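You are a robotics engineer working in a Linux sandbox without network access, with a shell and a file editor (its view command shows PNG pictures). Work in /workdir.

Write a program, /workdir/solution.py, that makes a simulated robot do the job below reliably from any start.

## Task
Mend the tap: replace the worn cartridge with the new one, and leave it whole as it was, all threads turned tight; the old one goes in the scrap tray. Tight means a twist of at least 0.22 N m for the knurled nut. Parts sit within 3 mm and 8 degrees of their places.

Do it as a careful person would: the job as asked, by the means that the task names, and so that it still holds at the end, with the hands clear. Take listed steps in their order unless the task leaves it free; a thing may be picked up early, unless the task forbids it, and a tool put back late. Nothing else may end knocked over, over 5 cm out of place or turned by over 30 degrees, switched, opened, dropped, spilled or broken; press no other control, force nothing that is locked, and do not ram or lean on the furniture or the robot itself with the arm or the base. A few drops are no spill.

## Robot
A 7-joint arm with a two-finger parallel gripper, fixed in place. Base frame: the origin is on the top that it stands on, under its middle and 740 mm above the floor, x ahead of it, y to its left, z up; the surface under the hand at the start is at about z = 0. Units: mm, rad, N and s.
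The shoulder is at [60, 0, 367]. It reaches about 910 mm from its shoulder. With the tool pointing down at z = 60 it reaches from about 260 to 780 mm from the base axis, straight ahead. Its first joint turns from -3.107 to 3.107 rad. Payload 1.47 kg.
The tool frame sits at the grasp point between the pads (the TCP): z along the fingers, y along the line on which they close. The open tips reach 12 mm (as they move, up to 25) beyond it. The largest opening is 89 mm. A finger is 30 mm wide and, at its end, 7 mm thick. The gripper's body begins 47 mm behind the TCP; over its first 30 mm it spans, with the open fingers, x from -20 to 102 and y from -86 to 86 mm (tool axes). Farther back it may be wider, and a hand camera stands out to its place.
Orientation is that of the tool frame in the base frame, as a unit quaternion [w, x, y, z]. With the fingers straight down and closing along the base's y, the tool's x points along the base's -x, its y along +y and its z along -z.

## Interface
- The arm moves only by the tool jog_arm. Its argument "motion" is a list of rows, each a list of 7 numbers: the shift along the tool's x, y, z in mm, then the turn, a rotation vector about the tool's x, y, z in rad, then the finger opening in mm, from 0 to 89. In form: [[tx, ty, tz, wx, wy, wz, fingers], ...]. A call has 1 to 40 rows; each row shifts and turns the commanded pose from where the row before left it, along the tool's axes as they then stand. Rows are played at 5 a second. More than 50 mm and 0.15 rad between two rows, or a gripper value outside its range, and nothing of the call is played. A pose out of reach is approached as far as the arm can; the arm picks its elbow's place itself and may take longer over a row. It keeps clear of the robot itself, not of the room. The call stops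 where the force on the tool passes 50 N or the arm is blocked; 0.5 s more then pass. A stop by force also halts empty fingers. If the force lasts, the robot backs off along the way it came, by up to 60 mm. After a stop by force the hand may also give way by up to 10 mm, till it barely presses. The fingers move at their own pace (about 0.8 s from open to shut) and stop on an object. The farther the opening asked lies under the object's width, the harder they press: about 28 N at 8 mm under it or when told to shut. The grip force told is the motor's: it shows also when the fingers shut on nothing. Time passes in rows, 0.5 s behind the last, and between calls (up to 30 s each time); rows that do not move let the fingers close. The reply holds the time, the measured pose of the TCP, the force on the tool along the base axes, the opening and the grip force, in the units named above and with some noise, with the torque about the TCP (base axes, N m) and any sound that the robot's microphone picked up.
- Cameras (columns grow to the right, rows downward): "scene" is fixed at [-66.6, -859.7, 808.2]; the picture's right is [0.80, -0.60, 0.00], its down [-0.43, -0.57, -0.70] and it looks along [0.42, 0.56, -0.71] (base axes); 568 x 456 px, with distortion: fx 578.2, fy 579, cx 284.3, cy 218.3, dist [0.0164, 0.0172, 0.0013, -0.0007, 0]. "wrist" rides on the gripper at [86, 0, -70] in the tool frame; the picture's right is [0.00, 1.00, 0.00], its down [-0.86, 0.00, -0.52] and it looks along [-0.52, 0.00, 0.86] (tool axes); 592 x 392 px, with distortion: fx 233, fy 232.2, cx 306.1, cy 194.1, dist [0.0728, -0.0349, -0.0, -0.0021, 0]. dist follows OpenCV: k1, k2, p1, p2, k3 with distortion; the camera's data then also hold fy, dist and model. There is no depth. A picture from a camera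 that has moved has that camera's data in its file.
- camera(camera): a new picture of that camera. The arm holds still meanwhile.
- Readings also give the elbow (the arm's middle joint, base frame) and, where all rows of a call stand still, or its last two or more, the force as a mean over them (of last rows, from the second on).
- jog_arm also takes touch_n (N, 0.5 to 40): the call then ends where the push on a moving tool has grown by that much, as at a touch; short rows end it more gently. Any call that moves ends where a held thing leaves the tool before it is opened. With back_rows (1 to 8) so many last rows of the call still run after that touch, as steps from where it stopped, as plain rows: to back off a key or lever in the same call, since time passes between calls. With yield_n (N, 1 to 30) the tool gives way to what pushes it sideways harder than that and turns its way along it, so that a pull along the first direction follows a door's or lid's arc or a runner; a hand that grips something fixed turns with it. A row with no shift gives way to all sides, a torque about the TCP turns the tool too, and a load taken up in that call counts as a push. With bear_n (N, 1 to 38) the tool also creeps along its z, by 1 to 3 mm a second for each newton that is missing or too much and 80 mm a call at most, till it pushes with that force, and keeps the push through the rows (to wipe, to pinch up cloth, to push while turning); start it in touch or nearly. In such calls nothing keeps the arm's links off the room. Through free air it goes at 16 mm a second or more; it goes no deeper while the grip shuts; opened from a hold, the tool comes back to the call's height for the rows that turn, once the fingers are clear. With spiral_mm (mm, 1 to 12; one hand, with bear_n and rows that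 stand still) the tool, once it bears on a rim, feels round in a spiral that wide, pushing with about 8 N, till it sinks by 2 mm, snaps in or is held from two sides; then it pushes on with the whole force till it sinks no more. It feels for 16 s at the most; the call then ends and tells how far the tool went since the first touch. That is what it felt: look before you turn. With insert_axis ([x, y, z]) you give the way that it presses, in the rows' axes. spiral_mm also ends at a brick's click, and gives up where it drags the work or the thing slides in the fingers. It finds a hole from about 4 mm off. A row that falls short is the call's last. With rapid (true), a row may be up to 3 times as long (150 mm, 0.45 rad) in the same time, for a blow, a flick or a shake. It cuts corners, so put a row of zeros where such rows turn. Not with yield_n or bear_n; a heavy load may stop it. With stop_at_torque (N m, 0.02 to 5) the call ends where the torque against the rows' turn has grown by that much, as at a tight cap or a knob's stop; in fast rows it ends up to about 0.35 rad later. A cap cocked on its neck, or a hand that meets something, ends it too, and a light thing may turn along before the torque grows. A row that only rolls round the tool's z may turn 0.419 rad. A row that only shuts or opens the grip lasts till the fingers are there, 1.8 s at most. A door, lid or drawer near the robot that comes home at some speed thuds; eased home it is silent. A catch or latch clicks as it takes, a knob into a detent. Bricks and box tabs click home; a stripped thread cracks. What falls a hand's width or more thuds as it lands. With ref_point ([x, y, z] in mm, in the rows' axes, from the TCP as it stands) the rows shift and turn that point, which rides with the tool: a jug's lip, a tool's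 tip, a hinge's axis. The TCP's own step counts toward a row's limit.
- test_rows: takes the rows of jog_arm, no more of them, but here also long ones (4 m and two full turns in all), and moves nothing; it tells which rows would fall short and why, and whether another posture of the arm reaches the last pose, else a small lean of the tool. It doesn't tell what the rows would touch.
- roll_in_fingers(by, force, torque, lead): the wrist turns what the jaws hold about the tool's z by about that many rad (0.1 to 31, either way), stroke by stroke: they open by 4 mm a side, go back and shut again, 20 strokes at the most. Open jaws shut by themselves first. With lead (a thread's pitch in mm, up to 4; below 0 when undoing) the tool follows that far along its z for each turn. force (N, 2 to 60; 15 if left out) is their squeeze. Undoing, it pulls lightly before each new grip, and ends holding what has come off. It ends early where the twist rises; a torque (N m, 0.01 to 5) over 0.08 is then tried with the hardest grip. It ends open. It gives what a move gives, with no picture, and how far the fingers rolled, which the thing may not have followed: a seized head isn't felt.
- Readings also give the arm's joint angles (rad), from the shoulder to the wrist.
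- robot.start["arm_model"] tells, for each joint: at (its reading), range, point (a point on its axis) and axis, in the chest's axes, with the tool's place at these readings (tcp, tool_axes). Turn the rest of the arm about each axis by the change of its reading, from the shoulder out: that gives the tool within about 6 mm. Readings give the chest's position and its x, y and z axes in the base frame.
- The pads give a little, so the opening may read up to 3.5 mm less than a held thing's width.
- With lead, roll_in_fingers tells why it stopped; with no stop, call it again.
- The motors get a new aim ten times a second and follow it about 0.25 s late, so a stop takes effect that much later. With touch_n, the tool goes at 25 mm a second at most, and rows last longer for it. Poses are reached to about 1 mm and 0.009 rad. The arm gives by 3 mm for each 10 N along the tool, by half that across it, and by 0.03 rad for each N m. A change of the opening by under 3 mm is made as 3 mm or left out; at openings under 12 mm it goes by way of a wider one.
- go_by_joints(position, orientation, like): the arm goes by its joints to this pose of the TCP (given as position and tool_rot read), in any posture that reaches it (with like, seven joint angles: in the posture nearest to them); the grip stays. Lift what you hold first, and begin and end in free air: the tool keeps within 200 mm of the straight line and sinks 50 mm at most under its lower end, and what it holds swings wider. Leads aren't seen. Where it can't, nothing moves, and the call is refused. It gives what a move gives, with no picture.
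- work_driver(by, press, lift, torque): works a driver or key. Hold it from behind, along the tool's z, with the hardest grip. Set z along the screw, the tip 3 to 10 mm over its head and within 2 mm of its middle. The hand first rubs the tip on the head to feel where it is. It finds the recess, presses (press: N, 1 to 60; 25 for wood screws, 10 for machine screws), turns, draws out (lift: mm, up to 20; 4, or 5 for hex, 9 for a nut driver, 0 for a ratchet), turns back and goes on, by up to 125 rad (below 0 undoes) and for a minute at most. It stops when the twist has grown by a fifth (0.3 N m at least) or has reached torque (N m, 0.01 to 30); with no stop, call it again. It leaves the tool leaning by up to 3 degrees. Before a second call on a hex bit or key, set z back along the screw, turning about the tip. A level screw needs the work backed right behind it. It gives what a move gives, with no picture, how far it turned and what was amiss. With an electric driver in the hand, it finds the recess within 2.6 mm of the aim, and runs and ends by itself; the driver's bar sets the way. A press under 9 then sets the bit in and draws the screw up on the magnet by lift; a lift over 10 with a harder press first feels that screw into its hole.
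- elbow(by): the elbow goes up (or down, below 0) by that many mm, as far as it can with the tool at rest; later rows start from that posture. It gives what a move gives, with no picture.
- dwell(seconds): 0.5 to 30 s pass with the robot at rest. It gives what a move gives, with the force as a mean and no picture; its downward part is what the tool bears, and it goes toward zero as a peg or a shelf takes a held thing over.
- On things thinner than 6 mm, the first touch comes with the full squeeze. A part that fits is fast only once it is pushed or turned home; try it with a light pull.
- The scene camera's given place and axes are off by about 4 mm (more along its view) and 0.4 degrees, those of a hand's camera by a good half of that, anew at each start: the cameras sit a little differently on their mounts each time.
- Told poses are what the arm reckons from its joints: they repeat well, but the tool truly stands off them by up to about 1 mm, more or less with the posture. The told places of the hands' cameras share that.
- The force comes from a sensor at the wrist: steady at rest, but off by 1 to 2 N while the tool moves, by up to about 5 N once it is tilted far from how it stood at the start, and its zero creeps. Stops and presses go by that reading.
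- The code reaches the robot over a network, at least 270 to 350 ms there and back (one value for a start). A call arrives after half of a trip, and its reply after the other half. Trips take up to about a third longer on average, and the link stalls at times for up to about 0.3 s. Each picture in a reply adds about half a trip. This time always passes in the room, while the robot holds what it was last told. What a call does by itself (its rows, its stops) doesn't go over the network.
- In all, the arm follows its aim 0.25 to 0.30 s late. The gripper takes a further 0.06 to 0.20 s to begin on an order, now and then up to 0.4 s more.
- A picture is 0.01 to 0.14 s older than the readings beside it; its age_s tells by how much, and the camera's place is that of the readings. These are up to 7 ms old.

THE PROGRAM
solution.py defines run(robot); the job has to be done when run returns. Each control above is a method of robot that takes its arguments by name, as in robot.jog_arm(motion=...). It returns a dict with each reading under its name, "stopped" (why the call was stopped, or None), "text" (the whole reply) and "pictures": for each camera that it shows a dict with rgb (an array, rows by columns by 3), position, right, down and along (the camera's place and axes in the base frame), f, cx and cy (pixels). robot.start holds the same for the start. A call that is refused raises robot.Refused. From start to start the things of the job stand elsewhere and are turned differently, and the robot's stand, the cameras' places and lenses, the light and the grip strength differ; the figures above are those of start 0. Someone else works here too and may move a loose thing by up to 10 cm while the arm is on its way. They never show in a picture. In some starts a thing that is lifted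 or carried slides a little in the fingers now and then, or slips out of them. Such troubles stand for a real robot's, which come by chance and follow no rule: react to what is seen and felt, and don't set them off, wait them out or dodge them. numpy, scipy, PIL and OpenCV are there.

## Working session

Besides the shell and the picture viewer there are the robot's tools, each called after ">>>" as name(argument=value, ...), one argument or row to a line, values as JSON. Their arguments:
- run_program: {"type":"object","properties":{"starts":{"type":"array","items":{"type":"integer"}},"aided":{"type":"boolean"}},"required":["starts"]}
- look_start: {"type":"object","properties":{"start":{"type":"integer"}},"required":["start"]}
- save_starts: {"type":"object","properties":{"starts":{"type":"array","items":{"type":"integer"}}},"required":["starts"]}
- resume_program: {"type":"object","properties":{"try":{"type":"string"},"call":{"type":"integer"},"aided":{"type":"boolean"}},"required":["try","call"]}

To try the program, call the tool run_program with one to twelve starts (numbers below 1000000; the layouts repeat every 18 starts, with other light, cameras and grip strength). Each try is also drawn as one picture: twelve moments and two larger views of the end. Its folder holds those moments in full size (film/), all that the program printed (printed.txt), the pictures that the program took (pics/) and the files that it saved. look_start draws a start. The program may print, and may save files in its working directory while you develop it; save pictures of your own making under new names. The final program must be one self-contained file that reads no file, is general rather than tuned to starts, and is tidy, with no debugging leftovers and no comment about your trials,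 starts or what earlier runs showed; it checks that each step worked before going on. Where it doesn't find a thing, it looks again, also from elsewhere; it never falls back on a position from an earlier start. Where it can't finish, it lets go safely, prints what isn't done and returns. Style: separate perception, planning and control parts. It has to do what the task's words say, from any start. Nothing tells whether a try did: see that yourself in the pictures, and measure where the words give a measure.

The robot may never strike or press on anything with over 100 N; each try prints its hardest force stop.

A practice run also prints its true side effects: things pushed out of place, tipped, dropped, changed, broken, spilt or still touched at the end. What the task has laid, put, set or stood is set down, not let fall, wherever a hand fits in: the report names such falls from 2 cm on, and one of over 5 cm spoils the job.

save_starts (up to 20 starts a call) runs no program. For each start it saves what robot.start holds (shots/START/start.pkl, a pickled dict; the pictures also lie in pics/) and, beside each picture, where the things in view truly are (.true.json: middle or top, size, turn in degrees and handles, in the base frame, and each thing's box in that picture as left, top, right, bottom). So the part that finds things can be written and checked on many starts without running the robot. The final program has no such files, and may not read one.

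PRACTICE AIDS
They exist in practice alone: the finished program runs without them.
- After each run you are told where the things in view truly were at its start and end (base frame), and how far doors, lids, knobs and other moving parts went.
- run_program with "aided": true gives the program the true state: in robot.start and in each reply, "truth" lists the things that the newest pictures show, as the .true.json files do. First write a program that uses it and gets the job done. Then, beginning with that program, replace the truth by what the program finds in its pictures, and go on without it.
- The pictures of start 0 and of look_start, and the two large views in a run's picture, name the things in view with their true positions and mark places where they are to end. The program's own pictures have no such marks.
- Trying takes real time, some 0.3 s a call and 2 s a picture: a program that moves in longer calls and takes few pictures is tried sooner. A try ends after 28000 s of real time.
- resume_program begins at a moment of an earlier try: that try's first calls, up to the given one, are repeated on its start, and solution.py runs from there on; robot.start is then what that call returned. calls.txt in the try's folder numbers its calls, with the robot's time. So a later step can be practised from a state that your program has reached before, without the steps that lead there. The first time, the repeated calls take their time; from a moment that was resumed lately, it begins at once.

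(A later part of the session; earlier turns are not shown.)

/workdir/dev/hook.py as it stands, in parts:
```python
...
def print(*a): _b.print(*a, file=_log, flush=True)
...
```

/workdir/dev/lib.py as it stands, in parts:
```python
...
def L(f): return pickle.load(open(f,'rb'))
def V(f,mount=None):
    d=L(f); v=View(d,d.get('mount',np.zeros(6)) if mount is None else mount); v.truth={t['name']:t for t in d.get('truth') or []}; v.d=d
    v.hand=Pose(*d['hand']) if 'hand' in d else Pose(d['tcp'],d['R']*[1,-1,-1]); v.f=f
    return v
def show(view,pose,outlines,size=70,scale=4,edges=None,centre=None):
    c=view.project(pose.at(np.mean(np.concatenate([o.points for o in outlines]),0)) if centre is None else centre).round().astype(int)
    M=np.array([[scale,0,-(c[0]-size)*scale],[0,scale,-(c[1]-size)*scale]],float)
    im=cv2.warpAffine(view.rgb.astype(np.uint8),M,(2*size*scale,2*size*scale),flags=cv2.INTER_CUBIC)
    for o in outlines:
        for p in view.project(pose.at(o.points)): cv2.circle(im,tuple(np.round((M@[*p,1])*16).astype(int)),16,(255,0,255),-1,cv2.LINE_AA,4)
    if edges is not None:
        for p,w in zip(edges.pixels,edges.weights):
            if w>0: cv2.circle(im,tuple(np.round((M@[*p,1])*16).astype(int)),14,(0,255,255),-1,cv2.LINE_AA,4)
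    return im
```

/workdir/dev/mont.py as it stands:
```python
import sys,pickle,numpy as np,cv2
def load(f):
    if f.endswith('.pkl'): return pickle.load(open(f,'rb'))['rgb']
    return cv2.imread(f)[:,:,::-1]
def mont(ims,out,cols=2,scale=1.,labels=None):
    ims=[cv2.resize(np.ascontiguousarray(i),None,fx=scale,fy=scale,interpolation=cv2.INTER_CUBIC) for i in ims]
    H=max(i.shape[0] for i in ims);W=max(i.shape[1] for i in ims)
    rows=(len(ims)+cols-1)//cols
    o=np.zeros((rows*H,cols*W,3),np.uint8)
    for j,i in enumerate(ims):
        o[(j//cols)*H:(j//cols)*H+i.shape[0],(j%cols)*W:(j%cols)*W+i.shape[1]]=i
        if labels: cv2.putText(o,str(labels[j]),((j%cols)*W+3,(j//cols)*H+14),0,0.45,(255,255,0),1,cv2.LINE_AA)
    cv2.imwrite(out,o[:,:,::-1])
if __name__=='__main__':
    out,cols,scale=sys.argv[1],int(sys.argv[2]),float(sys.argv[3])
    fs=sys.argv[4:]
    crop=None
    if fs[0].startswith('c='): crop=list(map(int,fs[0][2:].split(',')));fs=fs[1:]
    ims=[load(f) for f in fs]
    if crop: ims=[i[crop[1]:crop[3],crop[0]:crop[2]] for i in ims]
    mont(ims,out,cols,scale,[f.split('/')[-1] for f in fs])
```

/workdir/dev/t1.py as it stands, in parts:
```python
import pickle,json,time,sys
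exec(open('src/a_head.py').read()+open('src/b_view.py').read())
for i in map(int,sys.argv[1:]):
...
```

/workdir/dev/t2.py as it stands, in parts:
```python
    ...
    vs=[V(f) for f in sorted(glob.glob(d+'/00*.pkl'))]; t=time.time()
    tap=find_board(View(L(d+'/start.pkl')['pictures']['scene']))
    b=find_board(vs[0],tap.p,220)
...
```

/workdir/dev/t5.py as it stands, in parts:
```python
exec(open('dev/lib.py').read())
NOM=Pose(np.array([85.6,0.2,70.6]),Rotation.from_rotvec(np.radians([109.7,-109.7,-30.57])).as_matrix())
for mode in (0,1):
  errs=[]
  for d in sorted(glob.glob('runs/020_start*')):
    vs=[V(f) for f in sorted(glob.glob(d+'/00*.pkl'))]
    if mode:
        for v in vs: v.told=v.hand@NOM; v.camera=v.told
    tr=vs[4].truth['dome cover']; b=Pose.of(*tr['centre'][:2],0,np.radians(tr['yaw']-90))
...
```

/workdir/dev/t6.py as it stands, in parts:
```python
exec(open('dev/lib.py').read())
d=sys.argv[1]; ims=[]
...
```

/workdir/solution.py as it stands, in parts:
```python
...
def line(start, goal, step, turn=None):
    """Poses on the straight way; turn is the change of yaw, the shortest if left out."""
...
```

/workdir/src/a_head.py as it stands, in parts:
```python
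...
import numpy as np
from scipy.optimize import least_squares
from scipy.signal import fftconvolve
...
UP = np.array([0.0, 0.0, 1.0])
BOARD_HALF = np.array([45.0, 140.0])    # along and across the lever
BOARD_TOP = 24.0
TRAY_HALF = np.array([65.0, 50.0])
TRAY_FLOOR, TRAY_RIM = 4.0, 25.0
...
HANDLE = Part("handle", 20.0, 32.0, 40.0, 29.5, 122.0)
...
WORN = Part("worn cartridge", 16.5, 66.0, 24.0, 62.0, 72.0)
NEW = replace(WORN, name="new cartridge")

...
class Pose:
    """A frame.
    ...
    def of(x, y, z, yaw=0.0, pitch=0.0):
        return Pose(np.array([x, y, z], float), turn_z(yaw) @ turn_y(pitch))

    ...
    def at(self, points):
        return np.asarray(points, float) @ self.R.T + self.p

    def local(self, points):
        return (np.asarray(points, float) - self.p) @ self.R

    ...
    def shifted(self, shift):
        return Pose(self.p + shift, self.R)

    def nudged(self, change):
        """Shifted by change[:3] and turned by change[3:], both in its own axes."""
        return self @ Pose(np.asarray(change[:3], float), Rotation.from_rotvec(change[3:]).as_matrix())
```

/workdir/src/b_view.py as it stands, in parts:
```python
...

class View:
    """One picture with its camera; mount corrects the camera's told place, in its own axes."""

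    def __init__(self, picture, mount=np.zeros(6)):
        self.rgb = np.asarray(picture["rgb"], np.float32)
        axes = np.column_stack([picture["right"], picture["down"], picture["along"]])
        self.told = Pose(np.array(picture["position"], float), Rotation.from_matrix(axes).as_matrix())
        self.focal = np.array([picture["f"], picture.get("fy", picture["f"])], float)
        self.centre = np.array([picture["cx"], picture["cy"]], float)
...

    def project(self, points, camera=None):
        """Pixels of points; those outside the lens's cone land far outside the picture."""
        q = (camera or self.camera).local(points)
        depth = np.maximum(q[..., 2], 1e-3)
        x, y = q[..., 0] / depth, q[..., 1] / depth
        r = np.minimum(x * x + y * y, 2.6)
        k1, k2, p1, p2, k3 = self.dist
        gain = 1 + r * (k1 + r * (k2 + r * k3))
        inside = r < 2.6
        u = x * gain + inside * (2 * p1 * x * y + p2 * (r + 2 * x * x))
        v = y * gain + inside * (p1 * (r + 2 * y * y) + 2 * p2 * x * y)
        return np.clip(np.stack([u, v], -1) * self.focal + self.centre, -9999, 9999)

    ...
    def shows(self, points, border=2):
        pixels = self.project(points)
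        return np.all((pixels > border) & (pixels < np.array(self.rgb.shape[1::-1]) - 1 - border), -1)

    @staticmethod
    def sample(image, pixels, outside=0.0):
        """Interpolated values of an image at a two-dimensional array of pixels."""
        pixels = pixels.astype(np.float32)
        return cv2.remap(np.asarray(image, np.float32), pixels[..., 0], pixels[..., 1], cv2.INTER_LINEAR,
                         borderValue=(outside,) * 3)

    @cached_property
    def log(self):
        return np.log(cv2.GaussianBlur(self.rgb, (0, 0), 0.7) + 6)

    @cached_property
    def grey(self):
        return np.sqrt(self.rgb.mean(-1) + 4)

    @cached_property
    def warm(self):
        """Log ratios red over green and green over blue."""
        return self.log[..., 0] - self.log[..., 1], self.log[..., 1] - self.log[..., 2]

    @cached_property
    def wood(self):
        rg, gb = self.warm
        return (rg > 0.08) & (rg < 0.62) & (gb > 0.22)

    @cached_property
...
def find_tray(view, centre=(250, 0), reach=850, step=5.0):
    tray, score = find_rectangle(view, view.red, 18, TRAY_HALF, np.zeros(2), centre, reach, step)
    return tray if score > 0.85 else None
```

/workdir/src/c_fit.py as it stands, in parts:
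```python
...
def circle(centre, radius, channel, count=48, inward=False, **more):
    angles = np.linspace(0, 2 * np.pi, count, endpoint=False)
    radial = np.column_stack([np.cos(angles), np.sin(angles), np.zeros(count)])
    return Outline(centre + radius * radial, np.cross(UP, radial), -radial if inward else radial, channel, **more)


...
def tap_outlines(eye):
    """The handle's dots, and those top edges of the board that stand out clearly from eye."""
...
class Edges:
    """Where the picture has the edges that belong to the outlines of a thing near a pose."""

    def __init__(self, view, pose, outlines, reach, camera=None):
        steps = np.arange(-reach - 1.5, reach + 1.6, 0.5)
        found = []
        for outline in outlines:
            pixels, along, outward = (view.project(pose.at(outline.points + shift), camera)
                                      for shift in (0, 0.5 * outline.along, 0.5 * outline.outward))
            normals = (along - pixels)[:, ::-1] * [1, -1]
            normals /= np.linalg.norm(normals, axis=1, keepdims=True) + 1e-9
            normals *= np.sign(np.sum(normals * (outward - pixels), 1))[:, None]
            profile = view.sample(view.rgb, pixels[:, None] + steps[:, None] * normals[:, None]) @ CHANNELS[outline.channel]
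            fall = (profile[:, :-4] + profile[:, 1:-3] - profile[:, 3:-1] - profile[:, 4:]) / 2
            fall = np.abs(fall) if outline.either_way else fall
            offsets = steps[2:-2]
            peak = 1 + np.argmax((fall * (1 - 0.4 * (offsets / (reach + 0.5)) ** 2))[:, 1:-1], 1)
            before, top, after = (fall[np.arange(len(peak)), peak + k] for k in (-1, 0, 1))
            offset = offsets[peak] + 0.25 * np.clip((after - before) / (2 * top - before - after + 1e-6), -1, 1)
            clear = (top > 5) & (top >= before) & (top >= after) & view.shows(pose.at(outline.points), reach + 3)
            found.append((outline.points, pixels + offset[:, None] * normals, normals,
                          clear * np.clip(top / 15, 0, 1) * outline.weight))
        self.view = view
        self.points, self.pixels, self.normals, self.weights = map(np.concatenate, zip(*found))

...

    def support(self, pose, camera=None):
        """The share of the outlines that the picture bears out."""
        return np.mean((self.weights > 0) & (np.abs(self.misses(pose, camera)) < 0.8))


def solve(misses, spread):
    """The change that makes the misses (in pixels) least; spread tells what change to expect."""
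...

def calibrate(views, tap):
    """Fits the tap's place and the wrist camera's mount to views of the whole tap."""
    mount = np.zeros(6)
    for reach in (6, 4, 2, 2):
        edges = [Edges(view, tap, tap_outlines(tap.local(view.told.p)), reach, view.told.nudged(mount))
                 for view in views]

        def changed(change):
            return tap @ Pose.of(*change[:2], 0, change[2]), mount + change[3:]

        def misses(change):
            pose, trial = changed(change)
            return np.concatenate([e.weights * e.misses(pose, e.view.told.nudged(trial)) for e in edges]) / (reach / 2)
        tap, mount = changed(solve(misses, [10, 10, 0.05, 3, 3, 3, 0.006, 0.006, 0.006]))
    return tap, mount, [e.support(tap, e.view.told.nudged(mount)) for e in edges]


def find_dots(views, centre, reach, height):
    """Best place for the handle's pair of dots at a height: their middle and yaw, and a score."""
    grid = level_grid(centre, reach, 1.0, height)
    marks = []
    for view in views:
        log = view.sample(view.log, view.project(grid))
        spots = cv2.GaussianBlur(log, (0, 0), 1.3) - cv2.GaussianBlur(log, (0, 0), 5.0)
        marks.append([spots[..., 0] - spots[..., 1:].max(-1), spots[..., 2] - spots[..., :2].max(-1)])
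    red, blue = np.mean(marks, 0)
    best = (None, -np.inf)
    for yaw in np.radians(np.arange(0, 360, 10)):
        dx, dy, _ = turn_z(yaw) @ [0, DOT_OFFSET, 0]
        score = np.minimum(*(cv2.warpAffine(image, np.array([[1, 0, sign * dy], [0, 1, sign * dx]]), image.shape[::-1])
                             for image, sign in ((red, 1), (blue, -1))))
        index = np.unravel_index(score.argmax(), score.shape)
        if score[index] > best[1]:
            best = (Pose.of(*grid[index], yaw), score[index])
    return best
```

View /tmp/m.png

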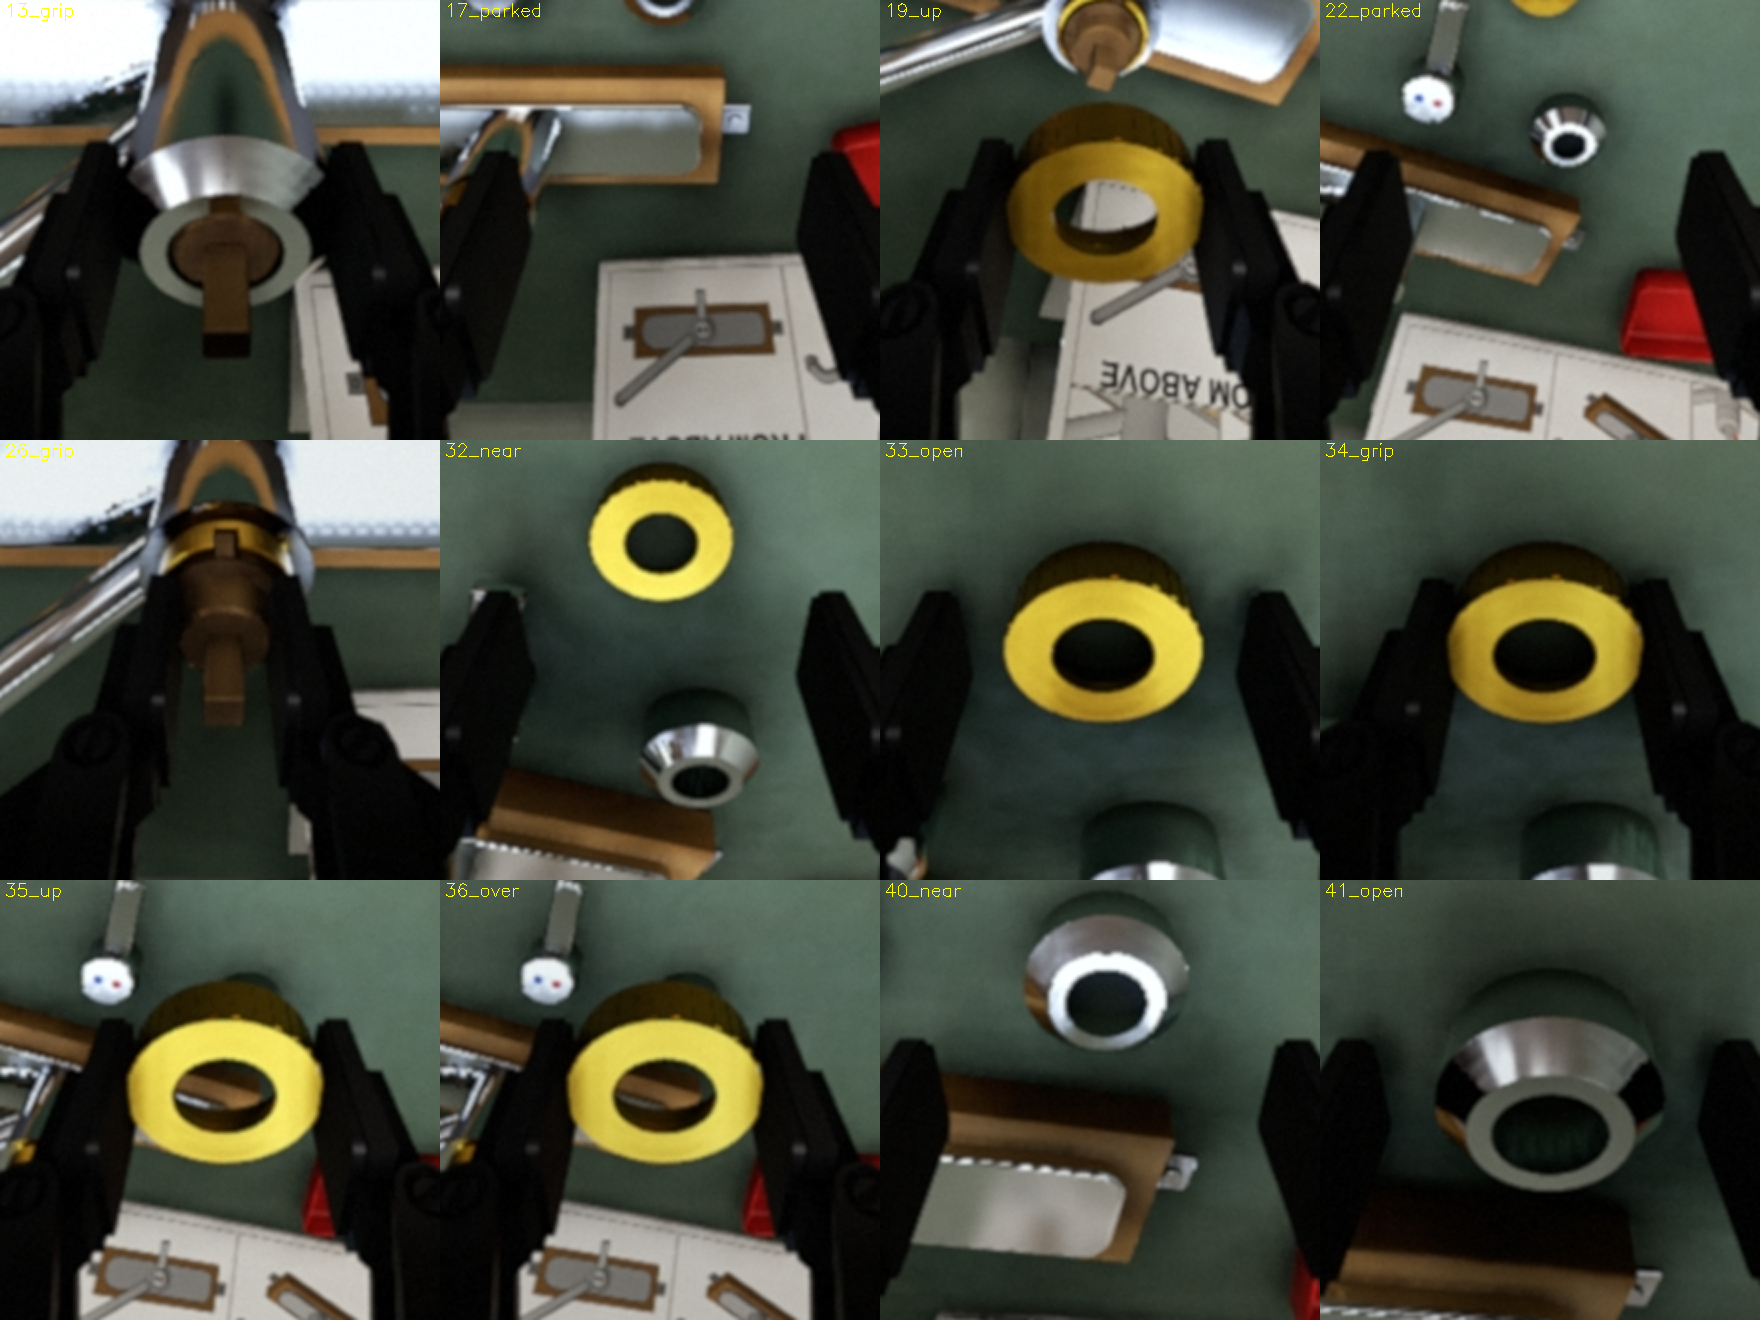

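```bash
cd /workdir; cat > dev/t7.py <<'E'
exec(open('dev/lib.py').read())
ims=[]
def crop(v,p,s=30,k=5,t=''):
    c=v.project(p); M=np.array([[k,0,-(c[0]-s)*k],[0,k,-(c[1]-s)*k]],float)
    im=cv2.warpAffine(v.rgb.astype(np.uint8),M,(2*s*k,2*s*k),flags=cv2.INTER_CUBIC); cv2.putText(im,t,(4,16),0,0.5,(255,255,0),1); return im
for n in (48,49,50,51):
    v=V(glob.glob(f'runs/018_start14/{n}_*.pkl')[0]); ims.append(crop(v,v.hand.at([0,0,0]) if n!=48 else v.hand.at([0,0,-50]),75,2,str(n)))
best=[]
for f in glob.glob('runs/0*/*.pkl'):
    try: v=V(f)
    except Exception as e: continue
    t=v.truth.get('new cartridge')
    if t and v.shows(np.array(t['centre']),25): best.append((np.linalg.norm(v.camera.p-t['centre']),f))
best.sort(); print(len(best),best[:3])
for d,f in best[:4]+best[10:200:24]:
    v=V(f); ims.append(crop(v,np.array(v.truth['new cartridge']['centre']),30,5,'%d'%d))
print(v.truth['new cartridge'])
mont(ims[:16],'/tmp/m.png',4,1)
E
python3 dev/t7.py; ls runs/0[01]*/pics | grep -c png; ls -d runs/00* runs/01[0-7]*
```

```text
516 [(np.float64(130.96495714503175), 'runs/019_start20/59_up.pkl'), (np.float64(131.2993907068879), 'runs/019_start20/60_over.pkl'), (np.float64(131.3904867180269), 'runs/018_start2/61_low.pkl')]
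{'name': 'new cartridge', 'centre': [706.0, 92.0, 33.0], 'size': [33.0, 36.0, 66.0], 'yaw': -73.0, 'tilt': 0, 'foot_top_z': [0.0, 66.0]}
1130
runs/002_start0
runs/003_start0
runs/004_start0
runs/005_start0
runs/006_start0
runs/007_start0
runs/007_start8
runs/008_start0
runs/009_start0
runs/010_start0
runs/011_start0
runs/012_start0
runs/013_start0
runs/014_start0
runs/015_start0
runs/016_start0
runs/017_start0
```

View /tmp/m.png

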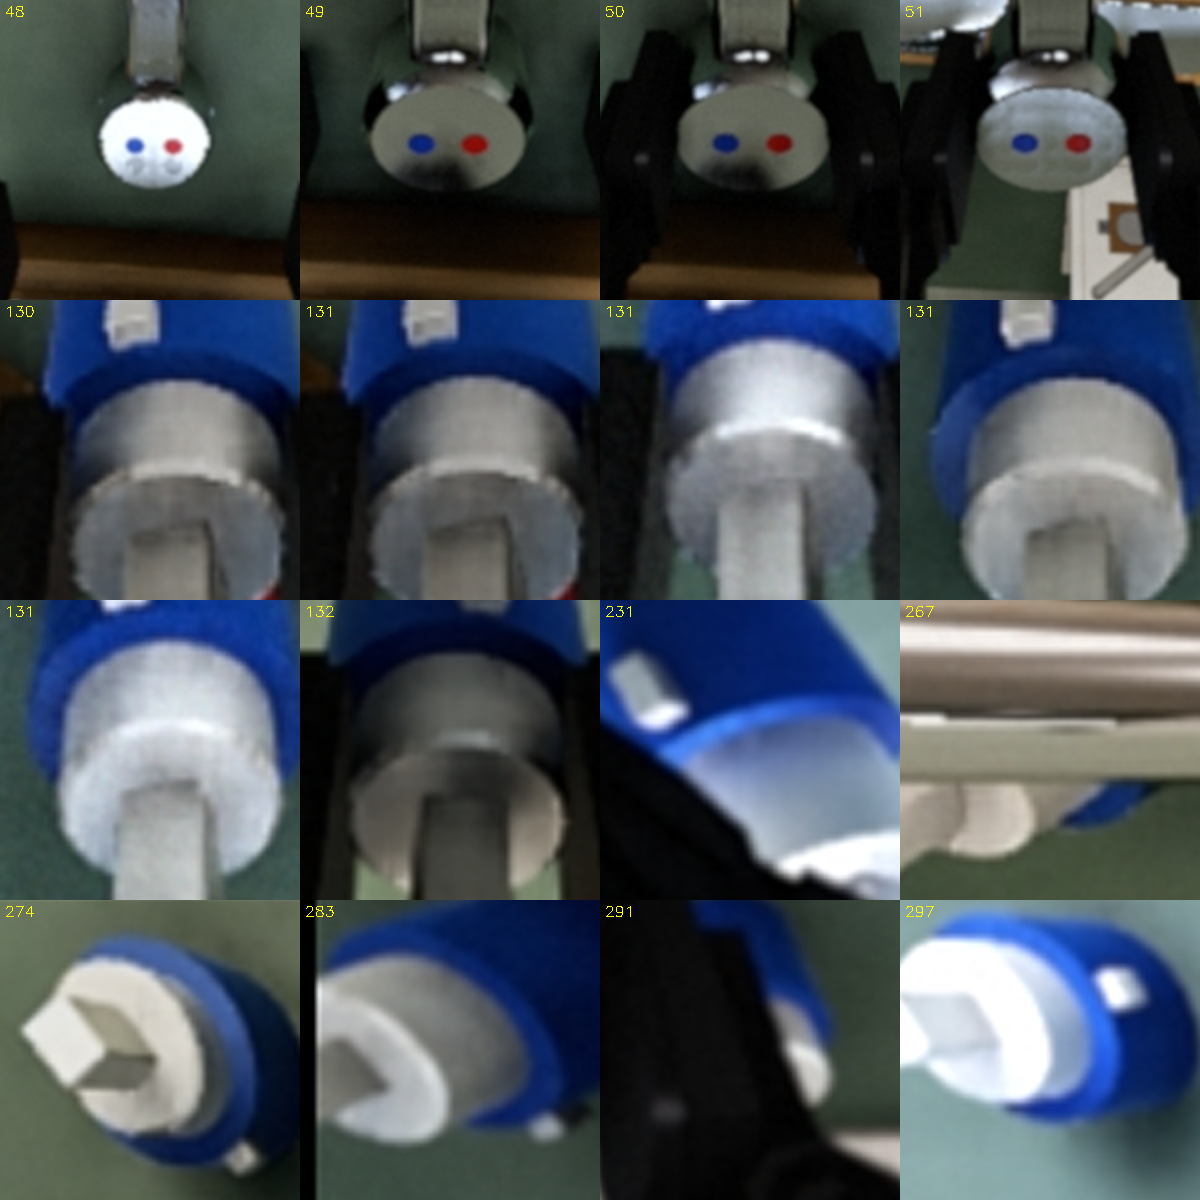

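```bash
cd /workdir; cat runs/0*/printed.txt runs/0*/calls.txt runs/0*/log.txt 2>/dev/null | grep -oE "(stopped|Stopped)[^|]{0,140}" | sed -E 's/[0-9.+-]+/N/g' | cut -c1-130 | sort | uniq -c | sort -rn | head -20; echo; cat dev/e17.py | head -90; tail -5 runs/019_start20/calls.txt | cut -c1-300
```

```text
    170 stopped in row N: the force on the tool changed by as much  
     20 stopped in row N: the force on the tool changed by as much a 
     15 stopped in row N: the force on the tool changed by as much as was asked; the commanded pose now lies on the row's line, as far alo
     12 stopped', 'text', 't', 'position', 'tool_rot', 'contact_force', 'mean force', 'ft_torque', 'finger_gap', 'gripper_force', 'joint a
      5 stopped in row N: the held thing left the tool; the commanded pose is now the measured one
      5 stopped in row N: the held thing left the tool; the commande 
      3 stopped': None, 'text': 'would fall short: row N (row N: the arm is stretched; short by N mm and N rad; no clear posture reaches t
      3 stopped': None, 'text': 'every row is in reach', 'every row is in reach': '', 'truth': [{'name': 'new cartridge', 'centre': [N, N,
      3 stopped in row N: it sank and bears again, or is held from two sides; the commanded pose is now the measured one
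      3 stopped in row N: it sank and bears again, or is held from t 
      2 stopped: it has come off its thread and is still held
      2 stopped', 'text', 't', 'position', 'tool_rot', 'contact_force', 'ft_torque', 'finger_gap', 'gripper_force', 'joint angles', 'elbow
      1 stopped: the twist at the wrist rose to the torque asked for
      1 stopped: the grip shut on nothing

import builtins
_f=open('log.txt','w')
def print(*a): builtins.print(*a,file=_f,flush=True)
J1=np.array([60.,0.])
def wrap(a): return (a+np.pi)%(2*np.pi)-np.pi
def head(p): return np.arctan2(p[1]-J1[1],p[0]-J1[0])
def yawof(R): return np.arctan2(R[1,0],R[0,0])
def travel(a,p,yaw,step=40):
    p=np.array(p,float)
    j_to=wrap(head(p)-yaw); est=wrap(head(p)-head(a.p))-(j_to-a.q[6])
    dy=wrap(yaw-yawof(a.R)); dy+=2*np.pi*np.round((est-dy)/(2*np.pi))
    n=int(max(1,np.ceil(np.linalg.norm(p-a.p)/step),np.ceil(abs(dy)/0.13)))
    rows=[];p0=a.p.copy();R0=a.R.copy();y0=yawof(a.R);pp=p0;RR=R0
    for k in range(1,n+1):
        pk=p0+(p-p0)*k/n; Rk=down(y0+dy*k/n)
        rows.append([*map(float,RR.T@(pk-pp)),*map(float,Rot.from_matrix(RR.T@Rk).as_rotvec()),float(a.gap)]); pp,RR=pk,Rk
    for i in range(0,n,40):
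        rep=a.jog(rows[i:i+40])
        if rep['stopped']: print('   STOP',rep['stopped']); return False
    return True
class Lost(Exception): pass
def run(robot):
    a = Arm(robot); W={}; k=[0]
    def upd(rep):
        for t in rep.get('truth') or []:
            o=W.get(t['name'])
            if o and 'centre' in t and t['name']!=held[0] and t['name']!=held[1] and np.linalg.norm(np.subtract(o['centre'],t['centre']))>4: print('   MOVED',t['name'],o['centre'],o['yaw'],'->',t['centre'],t['yaw'],t['tilt'],'t',rep.get('t'))
            W[t['name']]=t
    held=[None,None]
    def look(tag,cam='wrist'):
        k[0]+=1; a.shot('%02d_%s'%(k[0],tag.replace(' ','_')),cam); upd(a.pic)
    def inhand(n,tag):
        look(tag); t=W[n]; print('  ',tag,n,'rel',(a.R.T@(np.array(t['centre'])-a.p)).round(1),'yaw',round(np.degrees(wrap(np.radians(t['yaw']-90)-yawof(a.R)))),'tilt',t['tilt'],'gap',a.last['finger_gap'],a.last['gripper_force'],'t',a.last['t'])
    def chk(n):
        if a.last['stopped'] and 'changed by' not in a.last['stopped']: print('   STOP',a.last['stopped'])
        if a.last['finger_gap']<15 or 'left' in (a.last['stopped'] or ''):
            a.show('LOST'); a.take(robot.dwell(seconds=2)); a.grip(80); a.move([a.p[0],a.p[1],330],a.R); look('lost'); look('lost','scene'); print('FELL',W[n]); raise Lost()
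    upd(robot.start)
    c=np.array(W['dome cover']['centre'],float); phi=np.radians(W['dome cover']['yaw']-90); c[2]=0
    f=np.array([np.cos(phi),np.sin(phi),0]); s=np.array([-f[1],f[0],0]); Z=np.array([0,0,1.])
    travel(a,c+330*Z,phi); look('top')
    spots=[]
    cand=[c+df*f+ds*s for df in range(110,300,20) for ds in range(-260,261,20)]
    cand.sort(key=lambda p:np.linalg.norm(p-c))
    for p in cand:
        if not 290<np.linalg.norm(p[:2]-J1)<680: continue
        if any(np.linalg.norm(p-q)<100 for q in spots) or (spots and np.linalg.norm(p-spots[0]-60*f)<90): continue
        if 'new cartridge' in W and np.linalg.norm(p[:2]-W['new cartridge']['centre'][:2])<130: continue
        if np.linalg.norm(p[:2]-W['scrap']['top'][:2])<130: continue
        spots.append(p)
        if len(spots)==3: break
    print('spots',spots)
    def carry(n,p,yaw,z):
        a.move([a.p[0],a.p[1],215],a.R); chk(n); inhand(n,'up')
        travel(a,[p[0],p[1],215],yaw); chk(n); inhand(n,'over')
        a.move([p[0],p[1],z+14],down(yaw)); chk(n); inhand(n,'low')
        a.jog([[0,0,1.5,0,0,0,0]]*30,touch_n=3); a.show('down'); a.grip(70); a.move([p[0],p[1],215],a.R); look('parked'); print('  ',W[n]); held[1]=None;held[0]=None
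    def pick(n,z,g,yaw):
        for i in range(3):
            t=W[n]; p=np.array(t['centre'],float)
            y=np.radians(t['yaw']-90)
            if n=='tap handle': p-=27.5*np.array([np.cos(y),np.sin(y),0]); yaw=y
            a.gap=g; a.move([a.p[0],a.p[1],215],a.R); travel(a,[p[0],p[1],215],yaw); look('hover')
            if np.linalg.norm(np.subtract(W[n]['centre'],t['centre']))<3: break
        a.move([p[0],p[1],z+50],down(yaw)); look('near')
        fine(a,[p[0],p[1],z],down(yaw)); look('open'); a.grip(0); held[0]=n; inhand(n,'grip')
    try:
        for i,(n,z,g) in enumerate((('tap handle',152,70),('dome cover',117,80))):
            pick(n,z,g,phi); a.jog([[0,0,-1.5,0,0,0,0]]*12); chk(n)
            y=phi if abs(wrap(head(spots[i])-phi))<2.8 else phi+0.6
            carry(n,spots[i],y,28)
        a.gap=70; travel(a,c+215*Z,phi); look('nut'); fine(a,c+118*Z,down(phi)); held[0]='knurled nut'
        for kk in range(5):
            a.take(robot.roll_in_fingers(by=-6.28,force=30,torque=1.0,lead=-1.5)); a.show('roll')
            if a.last['stopped']: break
        a.gap=0; carry('knurled nut',spots[2],head(spots[2])+2.2,28)
        pick('worn cartridge',134.3,50,phi); p=W['scrap']['top']; a.move([a.p[0],a.p[1],180],a.R,step=10); chk('worn cartridge')
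        carry('worn cartridge',p,phi if abs(wrap(head(p)-phi))<2.8 else phi+0.6,67)
        for i,(n,z,g) in enumerate((('knurled nut',27,70),('dome cover',27,80),('tap handle',29.5,70))):
            p=spots[2-i]
            pick(n,z,g,head(p)+2.2); carry(n,p,yawof(a.R),28)
        if 'new cartridge' in W:
            p=np.array(W['new cartridge']['centre'],float); p[2]=0
            if 270<np.linalg.norm(p[:2]-J1)<690 and (p-c)@f>100:
                pick('new cartridge',62.5,50,head(p)+2.2); carry('new cartridge',a.p,yawof(a.R),63)
    except Lost: pass
172 355.2 s camera
173 358.7 s jog_arm
174 360.4 s jog_arm
175 362.1 s jog_arm
176 362.4 s camera
```

```bash
cd /workdir; cat > dev/t8.py <<'E'
exec(open('dev/lib.py').read())
ims=[]
for d in ('runs/020_start3','runs/020_start8'):
    vs=[V(f) for f in sorted(glob.glob(d+'/00*.pkl'))]
    for i in (5,7):
        ims.append(vs[i].rgb.astype(np.uint8)[:, 130:480])
mont(ims,'/tmp/m.png',4,1.2)
E
python3 dev/t8.py
```

```text
(no output)
```

View /tmp/m.png

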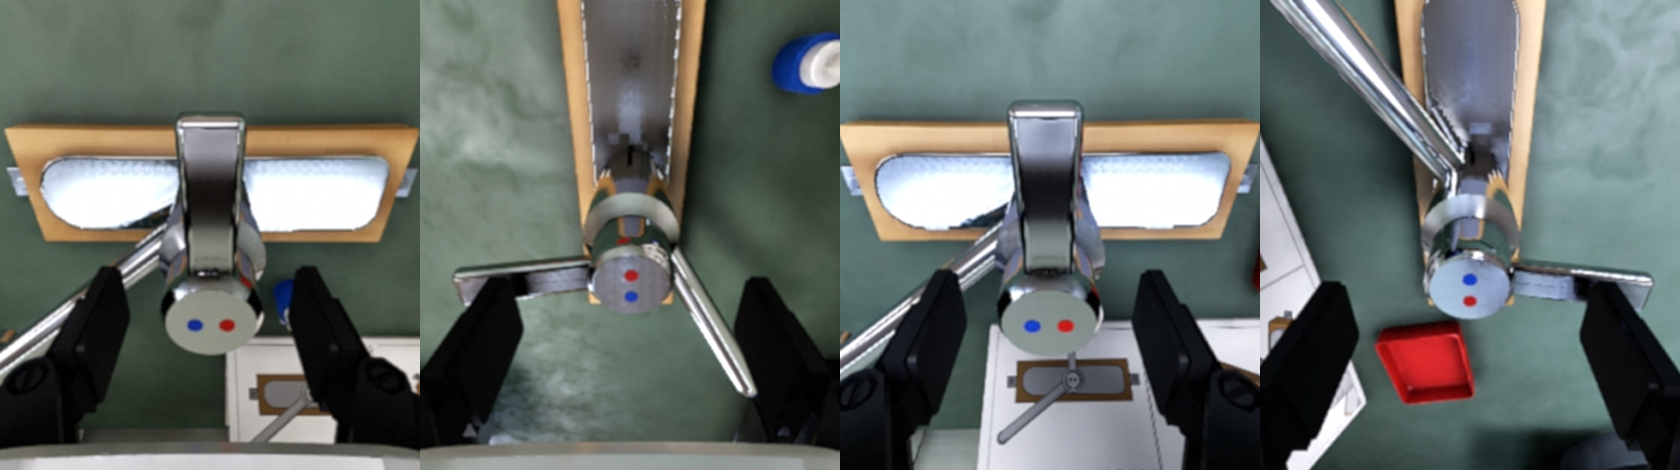

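```bash
cd /workdir; python3 - <<'E'
import re
s=open('src/b_view.py').read()
old=s[s.index('class View:'):s.index('    def project(self')]
new='''def told_camera(picture):
    axes = np.column_stack([picture["right"], picture["down"], picture["along"]])
    return Pose(np.array(picture["position"], float), Rotation.from_matrix(axes).as_matrix())


class View:
    """One picture with its camera, and the hand that carried it, if any."""

    def __init__(self, picture, camera, hand=None):
        self.rgb = np.asarray(picture["rgb"], np.float32)
        self.camera, self.hand = camera, hand
        self.focal = np.array([picture["f"], picture.get("fy", picture["f"])], float)
        self.centre = np.array([picture["cx"], picture["cy"]], float)
        self.dist = np.array(picture.get("dist", [0] * 5), float)

'''
s=s.replace(old,new)
s=s.replace('''    @cached_property
    def table(self):''','''    @cached_property
    def yellow(self):
        rg, gb = self.warm
        return gb - 2 * np.abs(rg) > 0.3

    @cached_property
    def blue(self):
        return self.log[..., 2] - self.log[..., :2].max(-1) > 0.35

    @cached_property
    def table(self):''')
open('src/b_view.py','w').write(s)
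s=open('src/c_fit.py').read()
old=s[s.index('def calibrate('):s.index('def find_dots')]
new='''def calibrate(views, tap, mount):
    """Fits the tap's place and the camera's place on the hand to views of the whole tap."""
    for reach in (6, 4, 2, 2):
        edges = [Edges(view, tap, tap_outlines(tap.local(view.camera.p)), reach) for view in views]

        def changed(change):
            return tap @ Pose.of(*change[:2], 0, change[2]), mount.nudged(change[3:])

        def misses(change):
            pose, trial = changed(change)
            return np.concatenate([e.weights * e.misses(pose, e.view.hand @ trial) for e in edges]) / (reach / 2)
        tap, mount = changed(solve(misses, [10, 10, 0.05, 3, 3, 5, 0.006, 0.006, 0.006]))
        for view in views:
            view.camera = view.hand @ mount
    return tap, mount, np.median([e.support(tap) for e in edges])


'''
s=s.replace(old,new)
s=s.replace("def __init__(self, view, pose, outlines, reach, camera=None):","def __init__(self, view, pose, outlines, reach):")
s=s.replace("view.project(pose.at(outline.points + shift), camera)","view.project(pose.at(outline.points + shift))")
s=s.replace("def support(self, pose, camera=None):","def support(self, pose):").replace("np.abs(self.misses(pose, camera)) < 0.8","np.abs(self.misses(pose)) < 0.8")
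open('src/c_fit.py','w').write(s)
s=open('src/a_head.py').read()
s=s.replace("from scipy.optimize","from scipy import ndimage\nfrom scipy.optimize")
open('src/a_head.py','w').write(s)
s=open('dev/lib.py').read()
old=s[s.index('def V('):s.index('def show')]
new='''NOM=Pose(np.array([85.6,0.2,70.6]),Rotation.from_rotvec(np.radians([109.7,-109.7,-30.57])).as_matrix())
def V(f,mount=None):
    d=L(f); hand=Pose(*d['hand']) if 'hand' in d else Pose(d['tcp'],d['R']*[1,-1,-1])
    cam=hand@mount if mount is not None else Pose(*d['camera']) if 'camera' in d else told_camera(d) if d['f']>400 else hand@NOM
    v=View(d,cam,hand); v.truth={t['name']:t for t in d.get('truth') or []}; v.d=d; v.f=f
    return v
'''
open('dev/lib.py','w').write(s.replace(old,new))
E
cat > src/d_plan.py <<'E'


# ======================================================================================
# Planning
# ======================================================================================

SHOULDER = np.array([60.0, 0.0, 367.0])
WRIST_HEIGHT, WRIST_OFFSET, ARM_LENGTH = 247.0, 76.0, 632.0
NEAREST_REACH = 200.0
MARGIN = 30.0                           # a hand that is farther from everything counts as clear


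@dataclass(frozen=True)
class Block:
    """A box with rounded edges that stands for a known thing."""
    pose: Pose
    half: tuple
    rounding: float = 0.0

    @staticmethod
    def rod(start, end, radius):
        along = end - start
        turn = Rotation.align_vectors([along], [UP])[0].as_matrix()
        return Block(Pose((start + end) / 2, turn), (0, 0, np.linalg.norm(along) / 2), radius)

    def distance(self, points):
        beyond = np.abs(self.pose.local(points)) - self.half
        return np.linalg.norm(np.maximum(beyond, 0), axis=-1) + np.minimum(beyond.max(-1), 0) - self.rounding


def fixture_blocks(tap):
    """The board, the tap's body and the spout."""
    spout = (tap @ Pose.of(0, 0, 0, SPOUT_YAW)).at(SPOUT_LINE)
    return [Block(tap, (BOARD_HALF[0], BOARD_HALF[1] + 12, BOARD_TOP + 4)),
            Block.rod(tap.p, tap.at([0, 0, 78]), 27.0),
            *(Block.rod(start, end, 12.0) for start, end in zip(spout, spout[1:]))]


def part_blocks(part, pose):
    blocks = [Block.rod(pose.p, pose.at([0, 0, max(part.height - part.radius, 1)]), part.radius)]
    if part is HANDLE:
        blocks.append(Block.rod(pose.at([0, 0, 22]), pose.at([68, 0, 24]), 11.0))
    return blocks


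def tray_blocks(tray):
    return [Block(tray, (*TRAY_HALF, TRAY_RIM))]


def hand_points(opening):
    """Points all over the hand, in its own frame."""
    side, tip = opening / 2, np.interp(opening, [33, 70, 89], [25.5, 19, 13])
    boxes = [((-38, 38), (-53, 53), (60, 130)), ((-22, 22), (-53, 53), (47, 60)),
             ((-57, -38), (-25, 25), (85, 125)), ((75, 105), (-45, 45), (60, 105)),
             ((38, 75), (-25, 25), (85, 105)), ((-42, 42), (-42, 42), (130, 260))]
    for sign in (-1, 1):
        boxes += [((-12, 12), (sign * side, sign * (side + 9)), (-tip, 15)),
                  ((-15, 15), (sign * side, sign * (side + 28)), (15, 45)),
                  ((-18, 18), (sign * side, sign * (side + 44)), (45, 72))]
    grids = (np.meshgrid(*(np.linspace(low, high, int(abs(high - low) / 20) + 2) for low, high in box)) for box in boxes)
    return np.concatenate([np.stack(grid, -1).reshape(-1, 3) for grid in grids])


class Space:
    """The room over the table; a cell is empty once a camera has seen the table through it."""
    STEP = 12.0

    def __init__(self):
        axes = np.arange(-600, 960, self.STEP), np.arange(-900, 900, self.STEP), np.arange(1, 26) * self.STEP
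        self.cells = np.stack(np.meshgrid(*axes, indexing="ij"), -1).astype(np.float32)
        self.empty = np.zeros(self.cells.shape[:3], bool)
        self._distances = None

    def carve(self, view, tap):
        """Takes in a view; the board and the tray are low, so they count like the table."""
        board = np.zeros(view.table.shape, np.uint8)
        corners = [[x, y, BOARD_TOP] for x in np.linspace(-1, 1, 5) * BOARD_HALF[0]
                   for y in np.linspace(-1, 1, 9) * BOARD_HALF[1]]
        pixels = view.project(tap.at(corners))[view.shows(tap.at(corners), -100)]
        if len(pixels) > 2:
            cv2.fillConvexPoly(board, cv2.convexHull(pixels.round().astype(np.int32)), 1)
        low = np.pad(view.table | (board > 0) & view.wood, 1)
        index = np.nonzero(~self.empty)
        column, row = np.clip(view.project(self.cells[index]).round() + 1, 0, np.array(low.shape[::-1]) - 1).astype(int).T
        self.empty[index] = low[row, column]
        self._distances = None

    def explain(self, blocks, margin=22.0):
        """Leaves the cells round known things to their blocks."""
        index = np.nonzero(~self.empty)
        self.empty[index] = np.min([block.distance(self.cells[index]) for block in blocks], 0) < margin
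        self._distances = None

    def distance(self, points):
        """How far the points are from all that may be there."""
        if self._distances is None:
            empty = np.pad(self.empty, ((0, 0), (0, 0), (0, 5)), constant_values=True)
            self._distances = (ndimage.distance_transform_edt(empty) - 0.7) * self.STEP
        index = (points - self.cells[0, 0, 0]) / self.STEP
        return ndimage.map_coordinates(self._distances, np.moveaxis(index, -1, 0), order=1, mode="nearest")
E
python3 - <<'E'
s=open('/workdir/src/a_head.py').read()
s=s.replace("TRAY_HALF = np","SPOUT_YAW = np.radians(120)             # from the lever\nSPOUT_LINE = [[0, 0, 52], [170, 0, 122], [190, 0, 112], [197, 0, 92]]\nTRAY_HALF = np")
open('/workdir/src/a_head.py','w').write(s)
E
cat > dev/t9.py <<'E'
exec(open('dev/lib.py').read())
ims=[]
for d in sorted(glob.glob('runs/020_start*')):
    st=L(d+'/start.pkl'); vs=[V(f) for f in sorted(glob.glob(d+'/00*.pkl'))][:5]
    tr=vs[4].truth['dome cover']; b=Pose.of(*tr['centre'][:2],0,np.radians(tr['yaw']-90))
    tap,mount,sup=calibrate(vs,b,NOM)
    t=time.time(); sp=Space(); p=st['pictures']['scene']; sc=View(p,told_camera(p)); 
    for v in [sc]+vs: sp.carve(v,tap)
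    tray=find_tray(sc)
    sp.explain(fixture_blocks(tap)+part_blocks(HANDLE,tap.shifted(UP*122))+tray_blocks(tray)); sp.distance(np.zeros((1,3))); print(d,time.time()-t)
    top=((~sp.empty)*sp.cells[...,2]).max(-1); low=np.where(sp.empty.any(-1),sp.empty.argmax(-1),25)*12
    im=np.dstack([low,top,top*0.6]).clip(0,300)*0.85
    im=cv2.resize(im.astype(np.uint8),None,fx=3,fy=3,interpolation=0)
    px=lambda p:(int((p[1]+900)/4+1),int((p[0]+600)/4+1))
    cv2.circle(im,px(tap.p),7,(255,255,255),1); cv2.circle(im,px(tray.p),12,(255,0,0),1); cv2.circle(im,px([60,0]),4,(0,0,255),-1); cv2.circle(im,px([60,0]),180,(0,0,255),1)
    cv2.line(im,px(tap.at([0,-140,0])),px(tap.at([0,140,0])),(255,160,0),1)
    im=np.ascontiguousarray(im[::-1,::-1]); cv2.putText(im,d[-7:],(4,16),0,0.6,(255,0,255),1); ims.append(im)
mont(ims,'/tmp/m.png',4,1)
E
python3 dev/t9.py
```

```text
runs/020_start0 0.7380096912384033
runs/020_start1 0.6754615306854248
runs/020_start11 0.7037990093231201
runs/020_start12 0.6750650405883789
runs/020_start15 0.6350512504577637
runs/020_start16 0.6860487461090088
runs/020_start2 0.6891453266143799
runs/020_start3 0.6722145080566406
runs/020_start6 0.6863827705383301
runs/020_start7 0.6284420490264893
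runs/020_start8 0.6723654270172119
runs/020_start9 0.7231864929199219
```

View /tmp/m.png

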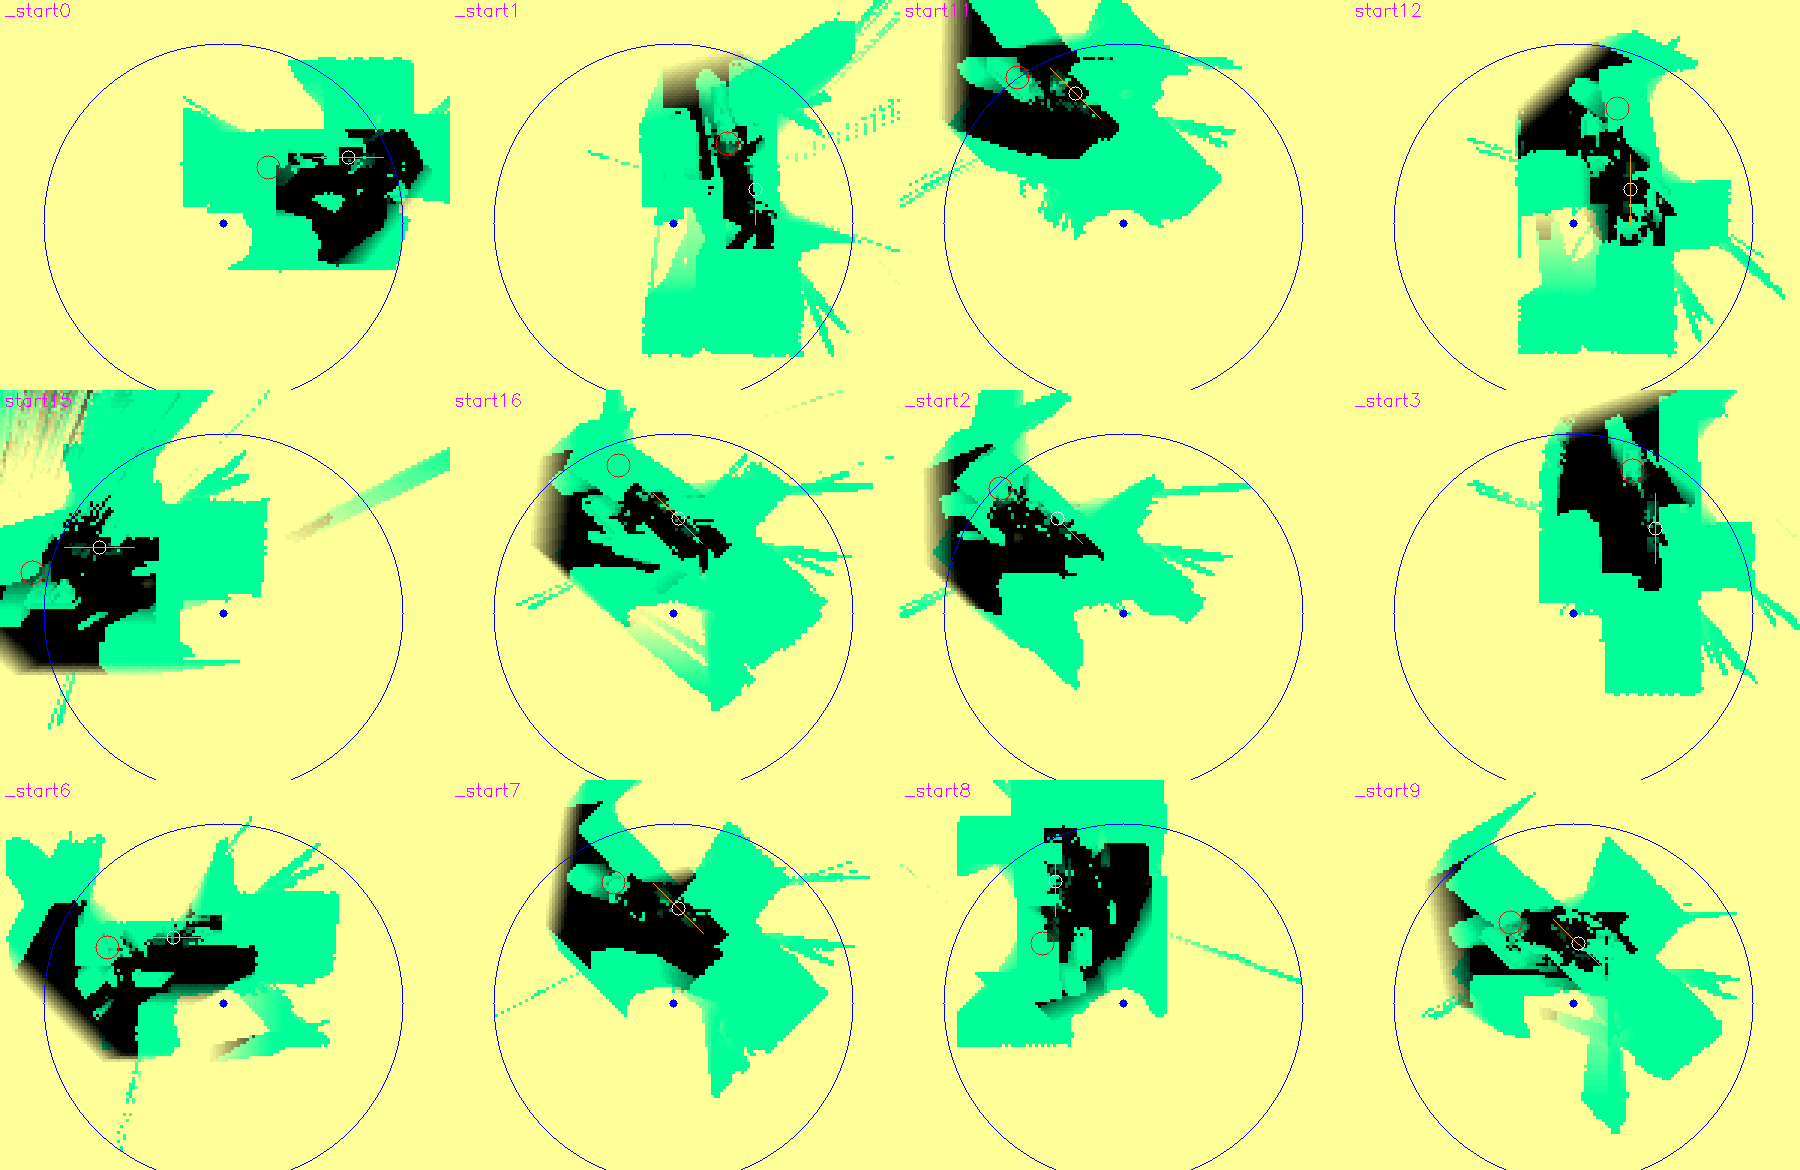

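```bash
cd /workdir; cat > dev/t9.py <<'E'
exec(open('dev/lib.py').read())
ims=[]
for n in (0,1,12,6,9,3):
    d='runs/020_start%d'%n
    st=L(d+'/start.pkl'); vs=[V(f) for f in sorted(glob.glob(d+'/00*.pkl'))][:5]
    tr=vs[4].truth['dome cover']; b=Pose.of(*tr['centre'][:2],0,np.radians(tr['yaw']-90))
    tap,mount,sup=calibrate(vs,b,NOM)
    t=time.time(); sp=Space(); p=st['pictures']['scene']; sc=View(p,told_camera(p)); 
    for v in [sc]+vs: sp.carve(v,tap)
    tray=find_tray(sc)
    sp.explain(fixture_blocks(tap)+part_blocks(HANDLE,tap.shifted(UP*122))+tray_blocks(tray)); sp.distance(np.zeros((1,3)))
    top=((~sp.empty[...,:10])*sp.cells[...,:10,2]).max(-1); low=np.where(sp.empty.any(-1),sp.empty.argmax(-1),25)*12
    im=np.dstack([low*0.85,top*1.0,low*0.85]).clip(0,255)
    im=cv2.resize(im.astype(np.uint8),None,fx=6,fy=6,interpolation=0)
    px=lambda p:(int((p[1]+900)/2+3),int((p[0]+600)/2+3))
    cv2.circle(im,px(tap.p),14,(255,255,255),1); cv2.circle(im,px(tray.p),24,(255,0,0),1); cv2.circle(im,px([60,0]),4,(0,0,255),-1); cv2.circle(im,px([60,0]),360,(0,0,255),1);cv2.circle(im,px([60,0]),100,(0,0,255),1)
    cv2.line(im,px(tap.at([0,-140,0])),px(tap.at([0,140,0])),(255,160,0),1)
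    im=cv2.getRectSubPix(im,(456,456),px(tap.p*0.85))
    im=np.ascontiguousarray(im[::-1,::-1]); cv2.putText(im,d[-7:],(4,16),0,0.6,(255,255,0),1); ims+= [im,p['rgb'][:,56:512]]
mont(ims,'/tmp/m.png',4,1)
E
python3 dev/t9.py
```

```text
(no output)
```

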